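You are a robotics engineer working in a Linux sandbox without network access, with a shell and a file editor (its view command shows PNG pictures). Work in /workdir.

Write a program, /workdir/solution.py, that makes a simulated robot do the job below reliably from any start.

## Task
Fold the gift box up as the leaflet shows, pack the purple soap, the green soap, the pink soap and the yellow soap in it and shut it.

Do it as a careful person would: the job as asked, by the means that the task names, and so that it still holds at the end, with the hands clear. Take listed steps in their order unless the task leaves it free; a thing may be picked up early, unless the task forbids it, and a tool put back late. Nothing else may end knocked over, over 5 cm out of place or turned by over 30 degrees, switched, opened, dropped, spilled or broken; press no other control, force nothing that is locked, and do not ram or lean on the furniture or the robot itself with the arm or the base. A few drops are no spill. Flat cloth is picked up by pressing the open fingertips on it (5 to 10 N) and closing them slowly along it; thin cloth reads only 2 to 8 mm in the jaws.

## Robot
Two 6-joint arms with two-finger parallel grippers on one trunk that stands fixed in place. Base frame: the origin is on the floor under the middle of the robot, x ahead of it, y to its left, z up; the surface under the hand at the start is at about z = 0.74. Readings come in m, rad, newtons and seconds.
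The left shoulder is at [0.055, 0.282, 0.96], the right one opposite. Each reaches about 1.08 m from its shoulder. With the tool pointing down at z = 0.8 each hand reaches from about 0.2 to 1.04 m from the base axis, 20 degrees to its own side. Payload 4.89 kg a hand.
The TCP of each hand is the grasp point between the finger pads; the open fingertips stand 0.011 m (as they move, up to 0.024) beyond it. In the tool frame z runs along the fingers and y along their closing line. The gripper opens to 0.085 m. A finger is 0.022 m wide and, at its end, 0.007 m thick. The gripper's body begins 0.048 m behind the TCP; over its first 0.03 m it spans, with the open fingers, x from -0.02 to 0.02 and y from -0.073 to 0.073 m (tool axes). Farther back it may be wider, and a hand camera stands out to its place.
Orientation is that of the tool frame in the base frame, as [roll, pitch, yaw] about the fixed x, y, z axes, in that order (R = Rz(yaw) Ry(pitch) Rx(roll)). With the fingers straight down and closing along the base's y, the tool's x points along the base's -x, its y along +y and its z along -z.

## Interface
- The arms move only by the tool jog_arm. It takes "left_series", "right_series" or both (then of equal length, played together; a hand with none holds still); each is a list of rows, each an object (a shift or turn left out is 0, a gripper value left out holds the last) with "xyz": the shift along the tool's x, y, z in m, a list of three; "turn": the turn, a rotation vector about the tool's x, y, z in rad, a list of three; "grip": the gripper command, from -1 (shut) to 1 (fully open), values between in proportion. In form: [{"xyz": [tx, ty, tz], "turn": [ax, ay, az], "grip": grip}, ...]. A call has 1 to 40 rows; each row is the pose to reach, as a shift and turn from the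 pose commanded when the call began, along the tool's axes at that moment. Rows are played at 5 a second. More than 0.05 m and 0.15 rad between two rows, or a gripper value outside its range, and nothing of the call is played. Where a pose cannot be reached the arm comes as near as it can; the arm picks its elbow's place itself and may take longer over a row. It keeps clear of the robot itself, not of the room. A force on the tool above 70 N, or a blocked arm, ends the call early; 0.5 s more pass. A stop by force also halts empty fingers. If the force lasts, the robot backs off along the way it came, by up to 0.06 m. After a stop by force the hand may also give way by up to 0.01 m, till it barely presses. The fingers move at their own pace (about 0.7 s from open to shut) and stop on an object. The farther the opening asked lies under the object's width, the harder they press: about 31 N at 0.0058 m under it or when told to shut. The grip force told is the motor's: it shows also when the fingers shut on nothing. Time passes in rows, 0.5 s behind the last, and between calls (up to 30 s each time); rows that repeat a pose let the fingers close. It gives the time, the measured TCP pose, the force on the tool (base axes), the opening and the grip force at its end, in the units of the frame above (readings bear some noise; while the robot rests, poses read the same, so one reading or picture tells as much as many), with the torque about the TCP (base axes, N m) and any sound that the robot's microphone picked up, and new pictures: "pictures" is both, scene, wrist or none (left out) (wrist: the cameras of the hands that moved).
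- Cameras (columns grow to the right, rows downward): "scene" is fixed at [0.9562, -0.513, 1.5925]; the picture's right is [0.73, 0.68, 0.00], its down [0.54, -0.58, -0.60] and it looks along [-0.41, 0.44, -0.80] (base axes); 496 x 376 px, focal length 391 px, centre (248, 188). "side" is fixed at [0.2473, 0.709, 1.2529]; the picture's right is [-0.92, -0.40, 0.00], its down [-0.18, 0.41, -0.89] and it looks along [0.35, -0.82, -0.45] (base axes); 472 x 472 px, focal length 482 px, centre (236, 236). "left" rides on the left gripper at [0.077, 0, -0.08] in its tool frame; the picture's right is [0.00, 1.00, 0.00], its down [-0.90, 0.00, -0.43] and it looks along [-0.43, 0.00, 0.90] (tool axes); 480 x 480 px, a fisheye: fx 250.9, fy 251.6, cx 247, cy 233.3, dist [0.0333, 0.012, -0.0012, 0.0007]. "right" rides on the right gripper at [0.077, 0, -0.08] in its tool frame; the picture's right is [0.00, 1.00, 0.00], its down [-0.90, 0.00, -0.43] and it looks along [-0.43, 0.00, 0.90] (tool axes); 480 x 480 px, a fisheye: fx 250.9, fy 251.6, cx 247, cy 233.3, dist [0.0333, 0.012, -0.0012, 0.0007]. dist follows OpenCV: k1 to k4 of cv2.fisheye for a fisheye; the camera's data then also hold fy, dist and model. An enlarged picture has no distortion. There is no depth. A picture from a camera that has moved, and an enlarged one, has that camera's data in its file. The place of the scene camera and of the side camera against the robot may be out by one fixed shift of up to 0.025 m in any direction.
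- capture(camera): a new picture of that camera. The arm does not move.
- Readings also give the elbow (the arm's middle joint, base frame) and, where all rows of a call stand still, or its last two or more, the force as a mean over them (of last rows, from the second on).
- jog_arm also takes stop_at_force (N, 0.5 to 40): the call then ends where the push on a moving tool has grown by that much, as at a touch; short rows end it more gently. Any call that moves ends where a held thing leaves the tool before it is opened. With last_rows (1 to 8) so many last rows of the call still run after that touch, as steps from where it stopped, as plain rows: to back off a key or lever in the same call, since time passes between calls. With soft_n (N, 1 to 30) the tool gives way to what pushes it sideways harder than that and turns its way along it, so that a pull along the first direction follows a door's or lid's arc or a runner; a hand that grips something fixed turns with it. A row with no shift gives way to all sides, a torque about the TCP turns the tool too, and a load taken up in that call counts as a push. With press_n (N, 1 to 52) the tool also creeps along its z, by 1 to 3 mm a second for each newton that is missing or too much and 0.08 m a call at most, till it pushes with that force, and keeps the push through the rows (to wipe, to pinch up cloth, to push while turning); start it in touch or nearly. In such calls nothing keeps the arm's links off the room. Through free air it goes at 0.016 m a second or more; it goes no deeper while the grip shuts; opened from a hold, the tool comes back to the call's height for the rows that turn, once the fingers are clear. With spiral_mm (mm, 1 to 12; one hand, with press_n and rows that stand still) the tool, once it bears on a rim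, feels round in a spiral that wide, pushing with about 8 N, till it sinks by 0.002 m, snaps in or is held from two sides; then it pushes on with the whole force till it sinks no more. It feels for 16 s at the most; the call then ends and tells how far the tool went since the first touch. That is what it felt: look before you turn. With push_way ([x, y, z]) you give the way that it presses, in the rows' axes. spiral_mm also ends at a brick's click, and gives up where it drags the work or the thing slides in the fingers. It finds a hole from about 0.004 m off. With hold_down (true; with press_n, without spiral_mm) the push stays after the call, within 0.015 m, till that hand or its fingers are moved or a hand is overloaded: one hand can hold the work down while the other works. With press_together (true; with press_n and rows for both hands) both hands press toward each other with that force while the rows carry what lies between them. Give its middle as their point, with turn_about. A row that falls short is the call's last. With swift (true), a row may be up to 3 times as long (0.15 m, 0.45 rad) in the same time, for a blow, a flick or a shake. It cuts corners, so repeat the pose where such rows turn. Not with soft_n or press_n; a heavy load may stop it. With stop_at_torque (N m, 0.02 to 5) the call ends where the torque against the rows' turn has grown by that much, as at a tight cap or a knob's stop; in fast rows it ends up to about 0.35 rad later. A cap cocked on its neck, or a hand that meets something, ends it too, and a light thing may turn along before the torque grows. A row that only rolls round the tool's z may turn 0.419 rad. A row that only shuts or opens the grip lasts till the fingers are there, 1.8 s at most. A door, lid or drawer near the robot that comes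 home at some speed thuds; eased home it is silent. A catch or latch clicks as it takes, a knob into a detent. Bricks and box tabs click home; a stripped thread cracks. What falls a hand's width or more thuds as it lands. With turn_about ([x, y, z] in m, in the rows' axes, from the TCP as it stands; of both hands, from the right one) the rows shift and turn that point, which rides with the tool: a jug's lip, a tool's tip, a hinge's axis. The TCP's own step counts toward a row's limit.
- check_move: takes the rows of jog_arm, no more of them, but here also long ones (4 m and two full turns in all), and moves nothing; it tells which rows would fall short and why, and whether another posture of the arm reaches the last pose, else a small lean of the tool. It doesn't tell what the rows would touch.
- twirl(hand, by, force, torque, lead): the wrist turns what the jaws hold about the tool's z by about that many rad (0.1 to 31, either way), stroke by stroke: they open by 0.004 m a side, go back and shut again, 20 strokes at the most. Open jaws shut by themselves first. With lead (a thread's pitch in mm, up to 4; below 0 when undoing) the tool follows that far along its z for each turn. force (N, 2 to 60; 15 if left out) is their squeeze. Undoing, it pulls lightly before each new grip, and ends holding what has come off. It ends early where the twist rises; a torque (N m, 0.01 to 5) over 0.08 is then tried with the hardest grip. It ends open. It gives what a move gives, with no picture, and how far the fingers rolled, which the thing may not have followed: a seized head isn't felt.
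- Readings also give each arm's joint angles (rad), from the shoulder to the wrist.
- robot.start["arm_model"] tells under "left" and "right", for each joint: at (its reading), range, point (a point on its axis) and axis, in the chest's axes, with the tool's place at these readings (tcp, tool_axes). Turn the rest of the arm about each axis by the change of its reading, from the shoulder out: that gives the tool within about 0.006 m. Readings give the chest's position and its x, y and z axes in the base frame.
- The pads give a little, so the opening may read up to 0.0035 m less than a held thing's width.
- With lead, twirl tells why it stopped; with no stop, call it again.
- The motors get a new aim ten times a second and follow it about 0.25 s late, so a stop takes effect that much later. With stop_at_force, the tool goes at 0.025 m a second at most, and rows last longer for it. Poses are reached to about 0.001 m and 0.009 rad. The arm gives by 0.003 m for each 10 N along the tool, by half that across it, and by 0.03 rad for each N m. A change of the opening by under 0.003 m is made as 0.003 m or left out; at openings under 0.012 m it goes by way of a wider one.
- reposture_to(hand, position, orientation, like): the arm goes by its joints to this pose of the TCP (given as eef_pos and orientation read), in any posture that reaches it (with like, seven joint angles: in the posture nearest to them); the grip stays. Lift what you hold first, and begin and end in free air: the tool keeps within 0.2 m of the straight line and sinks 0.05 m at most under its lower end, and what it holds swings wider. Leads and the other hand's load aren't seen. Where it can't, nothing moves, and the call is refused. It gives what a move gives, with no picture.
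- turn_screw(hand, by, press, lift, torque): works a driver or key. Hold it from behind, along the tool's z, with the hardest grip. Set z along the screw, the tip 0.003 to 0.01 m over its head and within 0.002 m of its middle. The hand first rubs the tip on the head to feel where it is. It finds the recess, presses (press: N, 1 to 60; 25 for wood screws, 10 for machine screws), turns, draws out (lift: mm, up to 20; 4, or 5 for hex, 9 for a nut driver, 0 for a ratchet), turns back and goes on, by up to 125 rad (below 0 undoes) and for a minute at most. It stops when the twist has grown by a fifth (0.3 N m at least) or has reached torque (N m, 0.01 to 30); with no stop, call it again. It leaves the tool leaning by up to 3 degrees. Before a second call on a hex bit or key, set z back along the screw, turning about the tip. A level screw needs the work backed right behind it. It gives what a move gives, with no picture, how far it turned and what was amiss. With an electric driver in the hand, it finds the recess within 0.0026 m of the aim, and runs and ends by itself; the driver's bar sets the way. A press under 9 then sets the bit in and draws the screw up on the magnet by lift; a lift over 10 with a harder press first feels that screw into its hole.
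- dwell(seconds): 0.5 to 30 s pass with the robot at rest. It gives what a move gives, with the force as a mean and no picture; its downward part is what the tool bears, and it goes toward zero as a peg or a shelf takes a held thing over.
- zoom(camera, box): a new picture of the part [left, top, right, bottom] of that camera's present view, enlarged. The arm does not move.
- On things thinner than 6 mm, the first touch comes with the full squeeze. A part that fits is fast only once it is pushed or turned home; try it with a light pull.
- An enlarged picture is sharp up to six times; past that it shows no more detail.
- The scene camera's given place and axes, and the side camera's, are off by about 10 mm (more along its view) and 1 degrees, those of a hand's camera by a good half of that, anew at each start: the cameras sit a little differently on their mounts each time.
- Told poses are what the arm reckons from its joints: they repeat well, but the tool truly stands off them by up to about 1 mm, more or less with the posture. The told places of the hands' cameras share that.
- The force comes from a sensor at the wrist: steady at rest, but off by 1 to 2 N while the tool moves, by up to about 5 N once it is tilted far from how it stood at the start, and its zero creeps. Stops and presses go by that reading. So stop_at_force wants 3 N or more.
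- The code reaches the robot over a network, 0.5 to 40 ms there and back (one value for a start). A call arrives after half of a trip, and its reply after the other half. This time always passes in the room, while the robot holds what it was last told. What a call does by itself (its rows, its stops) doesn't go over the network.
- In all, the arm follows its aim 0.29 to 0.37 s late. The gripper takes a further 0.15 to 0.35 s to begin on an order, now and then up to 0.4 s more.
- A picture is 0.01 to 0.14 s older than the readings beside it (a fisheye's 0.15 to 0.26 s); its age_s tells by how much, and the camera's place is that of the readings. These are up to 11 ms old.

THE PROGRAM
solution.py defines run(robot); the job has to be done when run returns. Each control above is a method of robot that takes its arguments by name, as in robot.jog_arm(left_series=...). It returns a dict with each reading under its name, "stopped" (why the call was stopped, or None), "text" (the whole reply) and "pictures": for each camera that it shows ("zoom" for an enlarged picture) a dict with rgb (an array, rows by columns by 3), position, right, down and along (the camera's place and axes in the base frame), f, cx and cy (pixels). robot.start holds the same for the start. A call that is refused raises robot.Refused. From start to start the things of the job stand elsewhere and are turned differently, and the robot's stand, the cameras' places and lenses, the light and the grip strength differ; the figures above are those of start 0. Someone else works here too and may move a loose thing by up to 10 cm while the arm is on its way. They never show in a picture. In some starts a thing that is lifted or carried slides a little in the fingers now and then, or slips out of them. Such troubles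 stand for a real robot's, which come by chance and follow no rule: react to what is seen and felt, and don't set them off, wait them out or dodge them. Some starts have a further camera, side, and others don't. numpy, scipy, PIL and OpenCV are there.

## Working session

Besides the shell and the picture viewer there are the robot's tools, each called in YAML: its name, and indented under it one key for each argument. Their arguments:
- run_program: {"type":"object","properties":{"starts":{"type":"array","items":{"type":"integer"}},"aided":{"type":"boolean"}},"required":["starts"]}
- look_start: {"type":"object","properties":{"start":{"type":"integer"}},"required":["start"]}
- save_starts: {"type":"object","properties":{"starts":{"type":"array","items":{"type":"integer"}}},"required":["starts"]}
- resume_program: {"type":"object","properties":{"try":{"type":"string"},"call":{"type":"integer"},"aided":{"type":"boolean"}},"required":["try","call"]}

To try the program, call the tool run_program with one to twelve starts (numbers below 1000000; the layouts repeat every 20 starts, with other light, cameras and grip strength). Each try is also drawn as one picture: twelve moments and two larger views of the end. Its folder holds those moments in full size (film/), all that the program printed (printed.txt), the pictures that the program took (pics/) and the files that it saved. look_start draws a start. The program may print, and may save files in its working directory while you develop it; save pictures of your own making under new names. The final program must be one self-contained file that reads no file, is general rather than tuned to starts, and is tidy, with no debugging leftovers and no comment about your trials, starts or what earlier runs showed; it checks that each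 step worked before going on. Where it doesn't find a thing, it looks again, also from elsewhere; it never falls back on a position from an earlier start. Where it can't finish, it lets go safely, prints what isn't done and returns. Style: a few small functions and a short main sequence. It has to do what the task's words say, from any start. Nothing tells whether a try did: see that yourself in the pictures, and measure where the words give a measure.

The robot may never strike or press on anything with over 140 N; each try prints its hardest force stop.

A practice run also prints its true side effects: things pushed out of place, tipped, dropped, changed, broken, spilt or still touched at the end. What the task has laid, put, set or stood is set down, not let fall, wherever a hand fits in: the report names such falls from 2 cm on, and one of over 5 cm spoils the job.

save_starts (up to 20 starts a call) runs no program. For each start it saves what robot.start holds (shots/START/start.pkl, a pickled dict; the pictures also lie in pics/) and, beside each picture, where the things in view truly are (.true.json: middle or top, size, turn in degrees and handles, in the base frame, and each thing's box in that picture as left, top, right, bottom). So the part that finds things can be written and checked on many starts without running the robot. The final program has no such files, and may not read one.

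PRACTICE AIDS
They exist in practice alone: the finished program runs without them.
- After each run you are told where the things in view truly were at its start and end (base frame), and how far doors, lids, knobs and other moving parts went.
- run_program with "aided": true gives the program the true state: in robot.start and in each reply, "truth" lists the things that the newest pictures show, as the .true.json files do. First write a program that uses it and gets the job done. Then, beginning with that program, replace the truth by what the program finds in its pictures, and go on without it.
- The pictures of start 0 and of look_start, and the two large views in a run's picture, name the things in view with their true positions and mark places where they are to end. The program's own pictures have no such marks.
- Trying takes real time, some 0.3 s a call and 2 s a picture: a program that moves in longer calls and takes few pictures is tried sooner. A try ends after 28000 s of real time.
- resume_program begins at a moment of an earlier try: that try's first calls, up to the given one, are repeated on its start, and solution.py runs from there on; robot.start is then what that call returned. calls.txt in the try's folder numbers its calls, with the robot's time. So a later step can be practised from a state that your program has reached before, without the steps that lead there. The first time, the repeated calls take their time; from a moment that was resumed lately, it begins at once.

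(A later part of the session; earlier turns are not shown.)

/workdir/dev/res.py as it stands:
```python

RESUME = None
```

```bash
cd /workdir; sed -n 380,680p dev/job.py; cat dev/m2.py dev/debug.py dev/inject.py
```

```text
    arms.go(hand, *[at(angle) for angle in np.linspace(-20, 150, 16)], step=12)
    st(arms, box, hand, 'ear')
    arms.wait(5)
    arms.go(hand, *[at(angle) for angle in np.linspace(150, 60, 8)], at(60, 90), step=20)


def fold_ears(arms, box):
    for _, s, t in [ear for ear in EARS if box.folds[ear] < 68]:
        holder, worker = (box.front, box.back)[::t]
        stand_by(arms, box, worker, 160)
        pinch_side(arms, box, holder, s)
        inspect(arms, box, worker, ('side', s))
        fold_ear(arms, box, worker, s, t)
        arms.grip(holder, 40)
        rise(arms, holder, 100)
        box.folds.update({('side', s): 85, ('ear', s, t): 88})
    stand_by(arms, box, box.back)
    inspect(arms, box, box.front, *SIDES, *EARS, reach=-60, height=110, lean=0)
    if any(box.folds[ear] < 68 for ear in EARS):
        raise Failed('an ear does not stay folded in')


def raise_front_wall(arms, box):
    """Takes the raised inner wall between the fingers and swings the front wall up with it."""
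    hand = box.front
    def holding(wall, inner, depth, opening):
        top = vec(0, -79.5, 0.8) + 52.1 * ray(180 - wall) + 4.8 * ray(180 - (wall + inner) / 2)
        return box.pose(top + depth * ray(180 - inner), U, V * (inner - 90), opening)
    slope = box.folds['inner'] + 6
    arms.go(hand, holding(0, slope, 110, 45), holding(0, slope, 27, 45))
    arms.grip(hand, 0)
    st(arms, box, hand, 'pinch')
    arms.go(hand, *[holding(70 * k, slope + (115 - slope) * k, 27, 0) for k in np.linspace(0, 1, 10)], step=10)
    st(arms, box, hand, 'raised')
    arms.grip(hand, 45)
    arms.go(hand, holding(60, 105, 75, 45))
    box.folds['front'] = 32
    inspect(arms, box, hand, 'front', 'inner', reach=150, height=135)
    if box.folds['front'] < 18:
        raise Failed('the front wall does not come up')


def roll_inner_wall(arms, box):
    """One finger sweeps the front wall upright and backs it while the other rolls the inner wall down inside."""
    def astride(v, z, tilt, opening):
        return open_at(box, vec(0, v, z) + ray(tilt) * opening / 2, U, -V * tilt, opening)
    arms.go(box.front, astride(-195, 120, 38, 40), astride(-195, 38, 38, 40))
    box.folds.update(front=52, top=35, inner=72)
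    for stage in ((-100, 38, 38, 40), (-83.5, 35, 38, 40), (-83.5, 33, 27, 35), (-83, 31, 14, 26), (-82, 29, 5, 17), (-82, 25, 0, 12)):
        if arms.insist(box.front, astride(*stage), step=8, stop_at_force=25):
            raise Failed('the inner wall does not roll in')


def click_tabs(arms, box):
    """Pinches the double wall while the other hand presses on its top; rocking the pinch lets the tabs slide down."""
    def pinch(lean, opening):
        return open_at(box, vec(35, -77, 25), U, U * lean, opening)
    def top(z):
        return box.pose(vec(-50, -77, z), V, -U * 5, 0)
    arms.insist(box.front, pinch(25, 12), step=8)
    rise(arms, box.back, 110)
    arms.go(box.back, top(110), top(68))
    for newtons in range(28, 40, 2):
        arms.grip(box.front, 0)
        st(arms, box, box.front, 'pinch')
        if arms.gap(box.front) > 10 or not arms.go(box.back, top(48), step=3, stop_at_force=5):
            break
        arms.press(box.back, -UP, newtons, 8, hold_down=True)
        st(arms, box, box.back, 'press %d' % newtons)
        for lean, opening in ((36, 0), (20, 0), (25, 13)):
            arms.insist(box.front, pinch(lean, opening))
        arms.go(box.back, top(64))
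        if arms.clicks:
            break
    stand_by(arms, box, box.back)
    arms.grip(box.front, 35)


def fold_front(arms, box):
    if not arms.clicks:
        pin(arms, box, box.back, 0, 25, 30, 'front', 'inner')
        if box.folds['front'] < 18:
            fold_panel(arms, box, box.front, 'inner', 49.7, -V * 2, 48, 120, 1, 130)
            raise_front_wall(arms, box)
        roll_inner_wall(arms, box)
        click_tabs(arms, box)
    if not arms.clicks:
        raise Failed('the tabs of the front wall do not click home')
    box.folds.update(dict.fromkeys(['front', 'top', 'inner', *SIDES, *EARS], 90))
    inspect(arms, box, box.front, 'front', reach=-20, height=130, lean=0)
    if box.folds['front'] < 80:
        arms.clicks = 0
        box.folds.update(top=35, inner=72)
        raise Failed('the front wall does not stay up')
    box.folds['front'] = 90


def behind_lid(box, wall, lid, reach):
    """The hand leaning far back, its fingertips on the outside of the lid, this far from the lid's crease."""
    normal = ray(wall + lid - 90)
    point = vec(0, 79.5, 0.8) + 52.2 * ray(wall) + reach * ray(wall + lid)
    return box.pose(point + (0.8 + 11 * abs(normal @ ray(-45))) * normal, V, V * 45, 0)


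def swing_up_lid(arms, box):
    """Slips the fingertips under the raised flap and pushes the lid and the back wall upright."""
    def low(v, z):
        return corner_at(box, vec(0, v, z), V, 40)
    arms.go(box.back, low(370, 190), low(370, 20))
    arms.go(box.back, low(365, 3), low(326, 3), behind_lid(box, 12, 0, 158),
            *[behind_lid(box, wall, 0, max(100, 150 - wall)) for wall in np.linspace(24, 90, 8)], step=15)
    st(arms, box, box.back, 'upright')


def raise_back_wall(arms, box):
    """Creases the back wall; the lid's weight brings it most of the way down again."""
    pin(arms, box, box.front, -35, -10, 28, 'flap', reach=290)
    fold_panel(arms, box, box.back, 'flap', 44, 0, 35, 74, 0.5, 290)
    swing_up_lid(arms, box)
    arms.go(box.back, behind_lid(box, 90, 0, 20), step=20)
    arms.wait(3)
    arms.go(box.back, *[behind_lid(box, wall, 0, 110) for wall in np.linspace(90, 20, 6)],
            box.pose(vec(0, 370, 70), V, V * 40), step=25)
    stand_by(arms, box, box.back, 380)
    box.folds['back'] = 32
    inspect(arms, box, box.front, 'back', reach=60, height=150)
    if box.folds['back'] < 12:
        raise Failed('the back wall does not come up')


def fold_lid_panels(arms, box):
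    """Folds the wings and the flap with the lid held on the table, then sets the box on its floor again."""
    box.rocked, box.folds['back'] = True, 26
    pin(arms, box, box.front, 0, 160, 20, 'back', 'flap', *WINGS, reach=290)
    for wing in WINGS:
        fold_panel(arms, box, box.back, wing, 44.5, V * 228, 87, 159, 10, 290)
    fold_panel(arms, box, box.back, 'flap', 44, 0, 49, 104, 0.5, 290)
    stand_by(arms, box, box.back, 380)
    hold_down(arms, box, box.front, 0, 30, 20)
    box.rocked = False
    inspect(arms, box, box.front, 'back', reach=60, height=150)


# Packing and shutting

def look_into_box(arms, box, hand, soaps):
    """Notes which soaps lie in the box, and where; tells those that do not lie flat in a slot yet."""
    side, loose = box.side(hand), list(SOAPS)
    make_way(arms, box, box.other(hand))
    travel(arms, hand, box.origin[0], box.world(-side * 60), box.axes @ side, 215, 62)
    view, = arms.look(hand)
    locate(box, [view], ['back'])
    box.holds = {}
    for colour in SOAPS:
        spot = spot_soap([view], colour)
        if spot is not None and np.abs(box.local(spot)).max() < 80:
            soaps[colour], _, stance = fit_soap(view, colour) or (spot, None, None)
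            box.holds[colour] = box.local(soaps[colour])
            if stance == STANCES[0] and np.all(np.abs(SLOTS - box.holds[colour]) < (10, 7, 1), axis=1).any():
                loose.remove(colour)
    log('holds', *[(c, *np.round(p[:2]).tolist()) for c, p in box.holds.items()], 'loose', loose, angles())
    return loose


def put_in(arms, box, hand, place, height):
    """Brings the held soap over the nearest free slot, looks where the box stands now, and sets the soap in."""
    free = [slot for slot in SLOTS if all(np.any(np.abs(slot - other)[:2] > (50, 60)) for other in box.holds.values())]
    if not free:
        return False
    side, slot = box.side(hand), min(free, key=lambda slot: np.linalg.norm(slot - box.local(place)))
    travel(arms, hand, box.world(slot)[0], box.world(slot), box.axes @ side, height)
    arms.go(hand, box.pose(slot + UP * 100, side))
    if not locate(box, arms.look(hand), ['back']):
        inspect(arms, box, hand, 'back', reach=35, height=100, lean=0)
    return set_down(arms, box, hand, slot, side, STANCES[0], highest=17)


def pack_soap(arms, box, hand, colour, place):
    """One try to pack a soap. One that is held awry or does not go in is laid in front of the box, to be taken anew."""
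    side, aside, height = box.side(hand), -V * 185, 215 if hand == box.back else 115
    make_way(arms, box, box.other(hand))
    box.holds.pop(colour, None)
    with suppress(Slipped):
        travel(arms, hand, box.origin[0], place, HOMEWARD, height, 62)
        if held := pick(arms, box, hand, colour, place):
            stance, plain = held
            if plain and stance[0] > 30 and put_in(arms, box, hand, place, height):
                return True
            travel(arms, hand, box.origin[0], box.world(aside), box.axes @ side, max(height, stance[2] + 95))
            set_down(arms, box, hand, aside, side, stance)
    return False


def pack(arms, box, soaps):
    """Packs the soaps. Any that lie in the box out of their slots, as after a fall, are set right first if they can be."""
    tries, hand, colour = dict.fromkeys(SOAPS, 0), box.front, None
    while loose := [soap for soap in look_into_box(arms, box, hand, soaps) if soap not in box.holds or tries[soap] < 5]:
        colour = min(loose, key=lambda soap: (tries[soap] // 3, soap not in box.holds, soap != colour))
        if tries[colour] == 8:
            raise Failed(f'the {colour} soap is not in the box')
        tries[colour] += 1
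        hand = box.back if box.local(soaps[colour])[1] > 100 else box.front
        if not pack_soap(arms, box, hand, colour, soaps[colour]):
            soaps[colour] = find_again(arms, hand, colour, (90, 240) if tries[colour] % 4 else ())


def pick_up_lid(arms, box):
    """Raises a lid that lies pressed flat by its flap, on which the finger must not slide, and creases the back wall anew."""
    def under_flap(wall, gap=0):
        point = vec(0, 79.5, 0.8) + 204.1 * ray(wall) + 22 * ray(wall + 52)
        return corner_at(box, point + 22 * ray(-40) + V * gap, V, 40)
    arms.go(box.back, corner_at(box, vec(0, 370, 190), V, 40), under_flap(0, 55))
    arms.go(box.back, *[under_flap(wall) for wall in np.linspace(0, 100, 14)], step=15)
    st(arms, box, box.back, 'lid up')
    arms.wait(3)
    arms.go(box.back, *[under_flap(wall) for wall in np.linspace(100, 15, 9)], under_flap(15, 60), step=25)


def close_lid(arms, box):
    """The back hand swings the lid over and then backs the box, while the front hand tucks in the flap."""
    front, back = box.front, box.back
    def on_flap(lid, flap, reach=24):
        point = vec(0, 79.5, 53) + 151.9 * ray(90 + lid) + reach * ray(90 + lid + flap) + 0.8 * ray(lid + flap)
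        return box.pose(point - 11 * ray(22), -V, -V * 22, 0)
    def backstop(v, z):
        return corner_at(box, vec(0, v + 19, z - 11), V, 30)
    arms.go(front, box.pose(vec(0, -170, 170), -V, -V * 22, 0))
    swing_up_lid(arms, box)
    arms.go(back, *[behind_lid(box, 90, lid, 100) for lid in np.linspace(0, 62, 6)], step=15)
    arms.go(front, on_flap(62, 0, 50), *[on_flap(62, flap) for flap in (20, 45, 72)], step=10)
    arms.go(back, box.pose(vec(0, 40, 150), V, V * 40, 0), backstop(115, 110), backstop(110, 42), step=25)
    arms.go(back, backstop(80.5, 42), step=6)
    arms.go(front, *[on_flap(*stage) for stage in ((63, 90), (64, 105), (68, 105), (72, 105), (75, 105), (78, 104))], step=4)
    arms.shift(front, box.axes @ vec(0, -20, 3), box.axes @ vec(0, -20, 60), step=8)


def press_lid(arms, box):
    """Presses the lid down to the walls and holds it while the creases settle; false if something is in its way."""
    def at(z):
        return box.pose(vec(0, -55, z), -V, -V * 10, 0)
    arms.go(box.front, at(115))
    arms.go(box.front, at(56.5), stop_at_force=10)
    st(arms, box, box.front, 'top')
    down = box.local(arms.tip(box.front))[2] < 61
    arms.wait(10)
    arms.shift(box.front, UP * 100, step=10)
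    arms.shift(box.back, box.axes @ vec(0, 25, 0), box.axes @ vec(0, 25, 100), step=10)
    return down


def shut(arms, box):
    for least in (17, 9):
        make_way(arms, box, box.back)
        inspect(arms, box, box.front, 'back', 'lid', reach=60, height=150)
        if box.folds['back'] > least:
            break
        stand_by(arms, box, box.front)
        pick_up_lid(arms, box)
    else:
        raise Failed('the lid does not come up')
    if box.folds['lid'] < 84:
        close_lid(arms, box)
    box.folds.update(back=88, lid=90, flap=88)
    if not press_lid(arms, box):
        raise Failed('the lid does not go down all the way')
    stand_by(arms, box, box.front, 280)
    arms.wait(5)
    inspect(arms, box, box.back, 'lid')
    if box.folds['lid'] < 84:
        box.folds.update(lid=60, flap=55)
        raise Failed('the lid does not stay shut')


# The job

def let_go(arms):
    """Puts down a soap that is still held, frees any card and lifts both hands clear."""
    for hand in HANDS:
        with suppress(Failed, arms.robot.Refused):
            if arms.gap(hand) > 17 and arms.now[hand + '_grasp_force'] > 10:
                arms.shift(hand, UP * 1000 * (TABLE - arms.tip(hand)[2]), stop_at_force=4)
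        with suppress(Failed, arms.robot.Refused):
            arms.grip(hand, max(35, arms.gap(hand) + 12))
            rise(arms, hand, 230)


def persevere(arms, step, *things):
    """Does a step; after a mishap the hands let go and it is taken up again from what is then seen."""
    for tries_left in (3, 2, 1, 0):
        try:
            return step(arms, *things)
        except (Failed, arms.robot.Refused) as trouble:
            log('TROUBLE', trouble); shot(arms, 'trouble', 'scene', 'left', 'right')
            let_go(arms)
            if not tries_left:
                raise Failed(f'{step.__name__.replace("_", " ")}: {trouble}')


def run(robot):
    arms = Arms(robot)
    STATE['t'] = arms.now['t']
    try:
        if RESUME:
            mounts, arms.table_hues, arms.clicks, folds, pose, home, soaps, STATE['calls'] = pickle.loads(RESUME[1])
            for h in mounts: arms.mounts[h][:] = mounts[h]
            box = Box(*pose); box.folds.update(folds); home = Frame(*home); bare = None
        else:
            box, home, soaps, bare = persevere(arms, find_things)
        steps = ((clear_work_place, (home, soaps, bare)), (square_up, (home,)), (fold_sides, ()), (fold_ears, ()), (fold_front, ()),
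                 (raise_back_wall, ()), (fold_lid_panels, ()), (pack, (soaps,)), (shut, ()))
        names = [s[0].__name__ for s in steps]
        for step, args in steps[names.index(RESUME[0]) if RESUME else 0:names.index(RESUME[2]) + 1 if RESUME and RESUME[2] else None]:
            log('=====', step.__name__)
            pickle.dump((arms.mounts, arms.table_hues, arms.clicks, dict(box.folds), (*box.origin[:2], box.heading), (*home.origin[:2], home.heading), soaps, STATE['calls']), open(step.__name__ + '.pkl', 'wb'))
            persevere(arms, step, box, *args)
        let_go(arms)
        log('DONE')
    except Failed as error:
        log('FAILED', error)


import json, pickle
LOG = open('log.txt', 'w', buffering=1)
np.set_printoptions(suppress=True, linewidth=200, precision=1)
TRUTH, SOAPT = {}, []
STATE = {'n': 0, 'calls': 0, 't': 0}
def log(*a): print('#%d %.0f' % (STATE['calls'], STATE['t']), *a, file=LOG)
_call = Arms.call
def call(self, name, **a):
    rd = _call(self, name, **a); STATE['calls'] += 1; STATE['t'] = self.now['t']
    for t in rd.get('truth', []) or []:
        TRUTH[t['name']] = dict(t, t=STATE['t'])
    if rd.get('truth'): SOAPT[:] = [t for t in rd['truth'] if t['name'] == 'soap']
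    for l in rd['text'].split('\n'):
        if any(w in l for w in ('heard', 'short', 'crack')): log('      !! %s' % l[:200])
    if rd['stopped'] and 'as much as was asked' not in rd['stopped']: log('      !! %s' % rd['stopped'][:160])
    for h in HANDS:
        if np.linalg.norm(self.force(h)) > 36: log('      !! force', h, self.force(h))
    return rd
Arms.call = call
def angles():
    ab = lambda k: ''.join(w[0] for w in k[9:].split()).upper() if k not in ('gift box lid flap', 'gift box lid') else k[9:].split()[-1]
    return ' '.join('%s=%g%s' % (ab(k), round(v['now']), '' if v['t'] > STATE['t'] - 2.5 else '?') for k, v in sorted(TRUTH.items()) if 'now' in v and abs(v['now']) > 1.5)
def st(arms, box, h, tag=''):
    log(' ', tag, h[0], 'tip', box.local(arms.tip(h)), 'F', arms.force(h) @ box.axes, 'gap %.1f' % arms.gap(h))
def pose_error(box):
    if 'gift box' not in TRUTH: return ''
    b = TRUTH['gift box']; c = vec(*b['centre']); heading = b['yaw'] + 90
    far = [TRUTH[k]['pivot'] for k in ('gift box lid flap',) if k in TRUTH and TRUTH[k]['t'] == b['t']]
    if far and np.hypot(*(far[0] - c)[:2]) > 0.2: heading = np.degrees(np.arctan2(*(far[0] - c)[1::-1]))
    return 'err %s %.1f%s' % (-box.local(c)[:2], (box.heading - heading + 180) % 360 - 180, ' tilt %s' % b['tilt'] if b['tilt'] else '')
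_locate = locate
def locate(box, views, free=(), mounts=()):
    before = dict(box.folds), (*box.origin[:2], box.heading)
    ok = _locate(box, views, free, mounts)
    n = STATE['n']; STATE['n'] += 1
    log('v%02d' % n, 'ok' if ok else 'BAD', 'n%d m%.2f x%d' % STAT['fit'], '(%.0f %.0f %.1f)' % (*box.origin[:2] * 1000, box.heading), pose_error(box),
        ' '.join('%s=%.0f' % (str(k).replace("'", '').replace(' ', ''), box.folds[k]) for k in free), '|', angles(), *mounts)
    pickle.dump(dict(pics=[v.picture for v in views], mounts=[v.mount.copy() for v in views], tables=[v.table for v in views], before=before, free=free,
                     after=(dict(box.folds), (*box.origin[:2], box.heading)), truth=dict(TRUTH), rocked=box.rocked), open('v%02d.pkl' % n, 'wb'))
    return ok
_fit_soap = fit_soap
def fit_soap(view, colour):
    soap = _fit_soap(view, colour)
    n = STATE['n']; STATE['n'] += 1
    pickle.dump(dict(pics=[view.picture], mounts=[view.mount.copy()], tables=[view.table], colour=colour, truth=list(SOAPT)), open('v%02d.pkl' % n, 'wb'))
    if soap is None:
        log('v%02d' % n, colour, 'NONE r%.1f' % STAT.get('soap', 0)); return soap
    t = min(SOAPT, key=lambda t: np.hypot(*(soap[0][:2] - t['centre'][:2]))) if SOAPT else None
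    log('v%02d' % n, colour, '(%.0f %.0f) top%d r%.1f' % (*soap[0][:2] * 1000, soap[2][2], STAT['soap']),
        '' if t is None else 'err %s %.0f z%.0f tilt %d' % ((soap[0][:2] - t['centre'][:2]) * 1000, (np.degrees(np.arctan2(soap[1][1], soap[1][0])) - t['yaw'] + 90) % 180 - 90, t['centre'][2] * 1000 - 740, t['tilt']))
    return soap
def shot(arms, tag, *cams):
    for c in cams:
        cv2.imwrite('s%03d_%s.png' % (STATE['calls'], c), arms.call('capture', camera=c)['pictures'][c]['rgb'][..., ::-1])
    log('shot', tag, angles(), 'tilt', TRUTH.get('gift box', {}).get('tilt'))

_travel, _pack_soap, _put_in, DROPPED = travel, pack_soap, put_in, set()
def pack_soap(arms, box, hand, colour, place):
    STATE['colour'] = colour
    return _pack_soap(arms, box, hand, colour, place)
def put_in(arms, box, *rest):
    STATE['box'] = box
    try: return _put_in(arms, box, *rest)
    finally: del STATE['box']
def travel(arms, hand, lane, place, camera, height, opening=None):
    if 'box' in STATE and STATE['colour'] not in DROPPED:
        box = STATE['box']; slot = box.local(place)
        rng = np.random.default_rng(int(abs(box.origin[0]) * 1e7) % 100000 + len(DROPPED))
        DROPPED.add(STATE['colour'])
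        side = box.side(hand)
        at = vec(slot[0] + rng.normal(0, 4), 0, 0) + side * rng.uniform(slot @ side, 130 if hand == box.back else 90)
        _travel(arms, hand, lane, box.world(at + side * 25), camera, height)
        arms.go(hand, hover(box.world(at), camera, height, 60))
        arms.grip(hand, 60); arms.grip(hand, 0)
        log('INJECT', STATE['colour'], at)
        shot(arms, 'dropped', hand)
        log('   soaps', *[(*np.round(box.local(vec(*t['centre']))).astype(int).tolist(), round(t['tilt'])) for t in SOAPT if np.linalg.norm(box.local(vec(*t['centre']))) < 250])
        raise Slipped('injected')
    return _travel(arms, hand, lane, place, camera, height, opening)
```

```bash
cd /workdir/dev; ./mk.sh; ./build.sh motion.py sight.py job.py debug.py inject.py res.py m2.py; wc -l ../solution.py; cp job.py job_050.py; cp sight.py sight_050.py; ls ../runs | tail -12
```

```text
1233 ../solution.py
045_start126
045_start130
045_start136
045_start138
049_start141
049_start143
049_start145
049_start147
049_start149
049_start150
049_start152
049_start156
```

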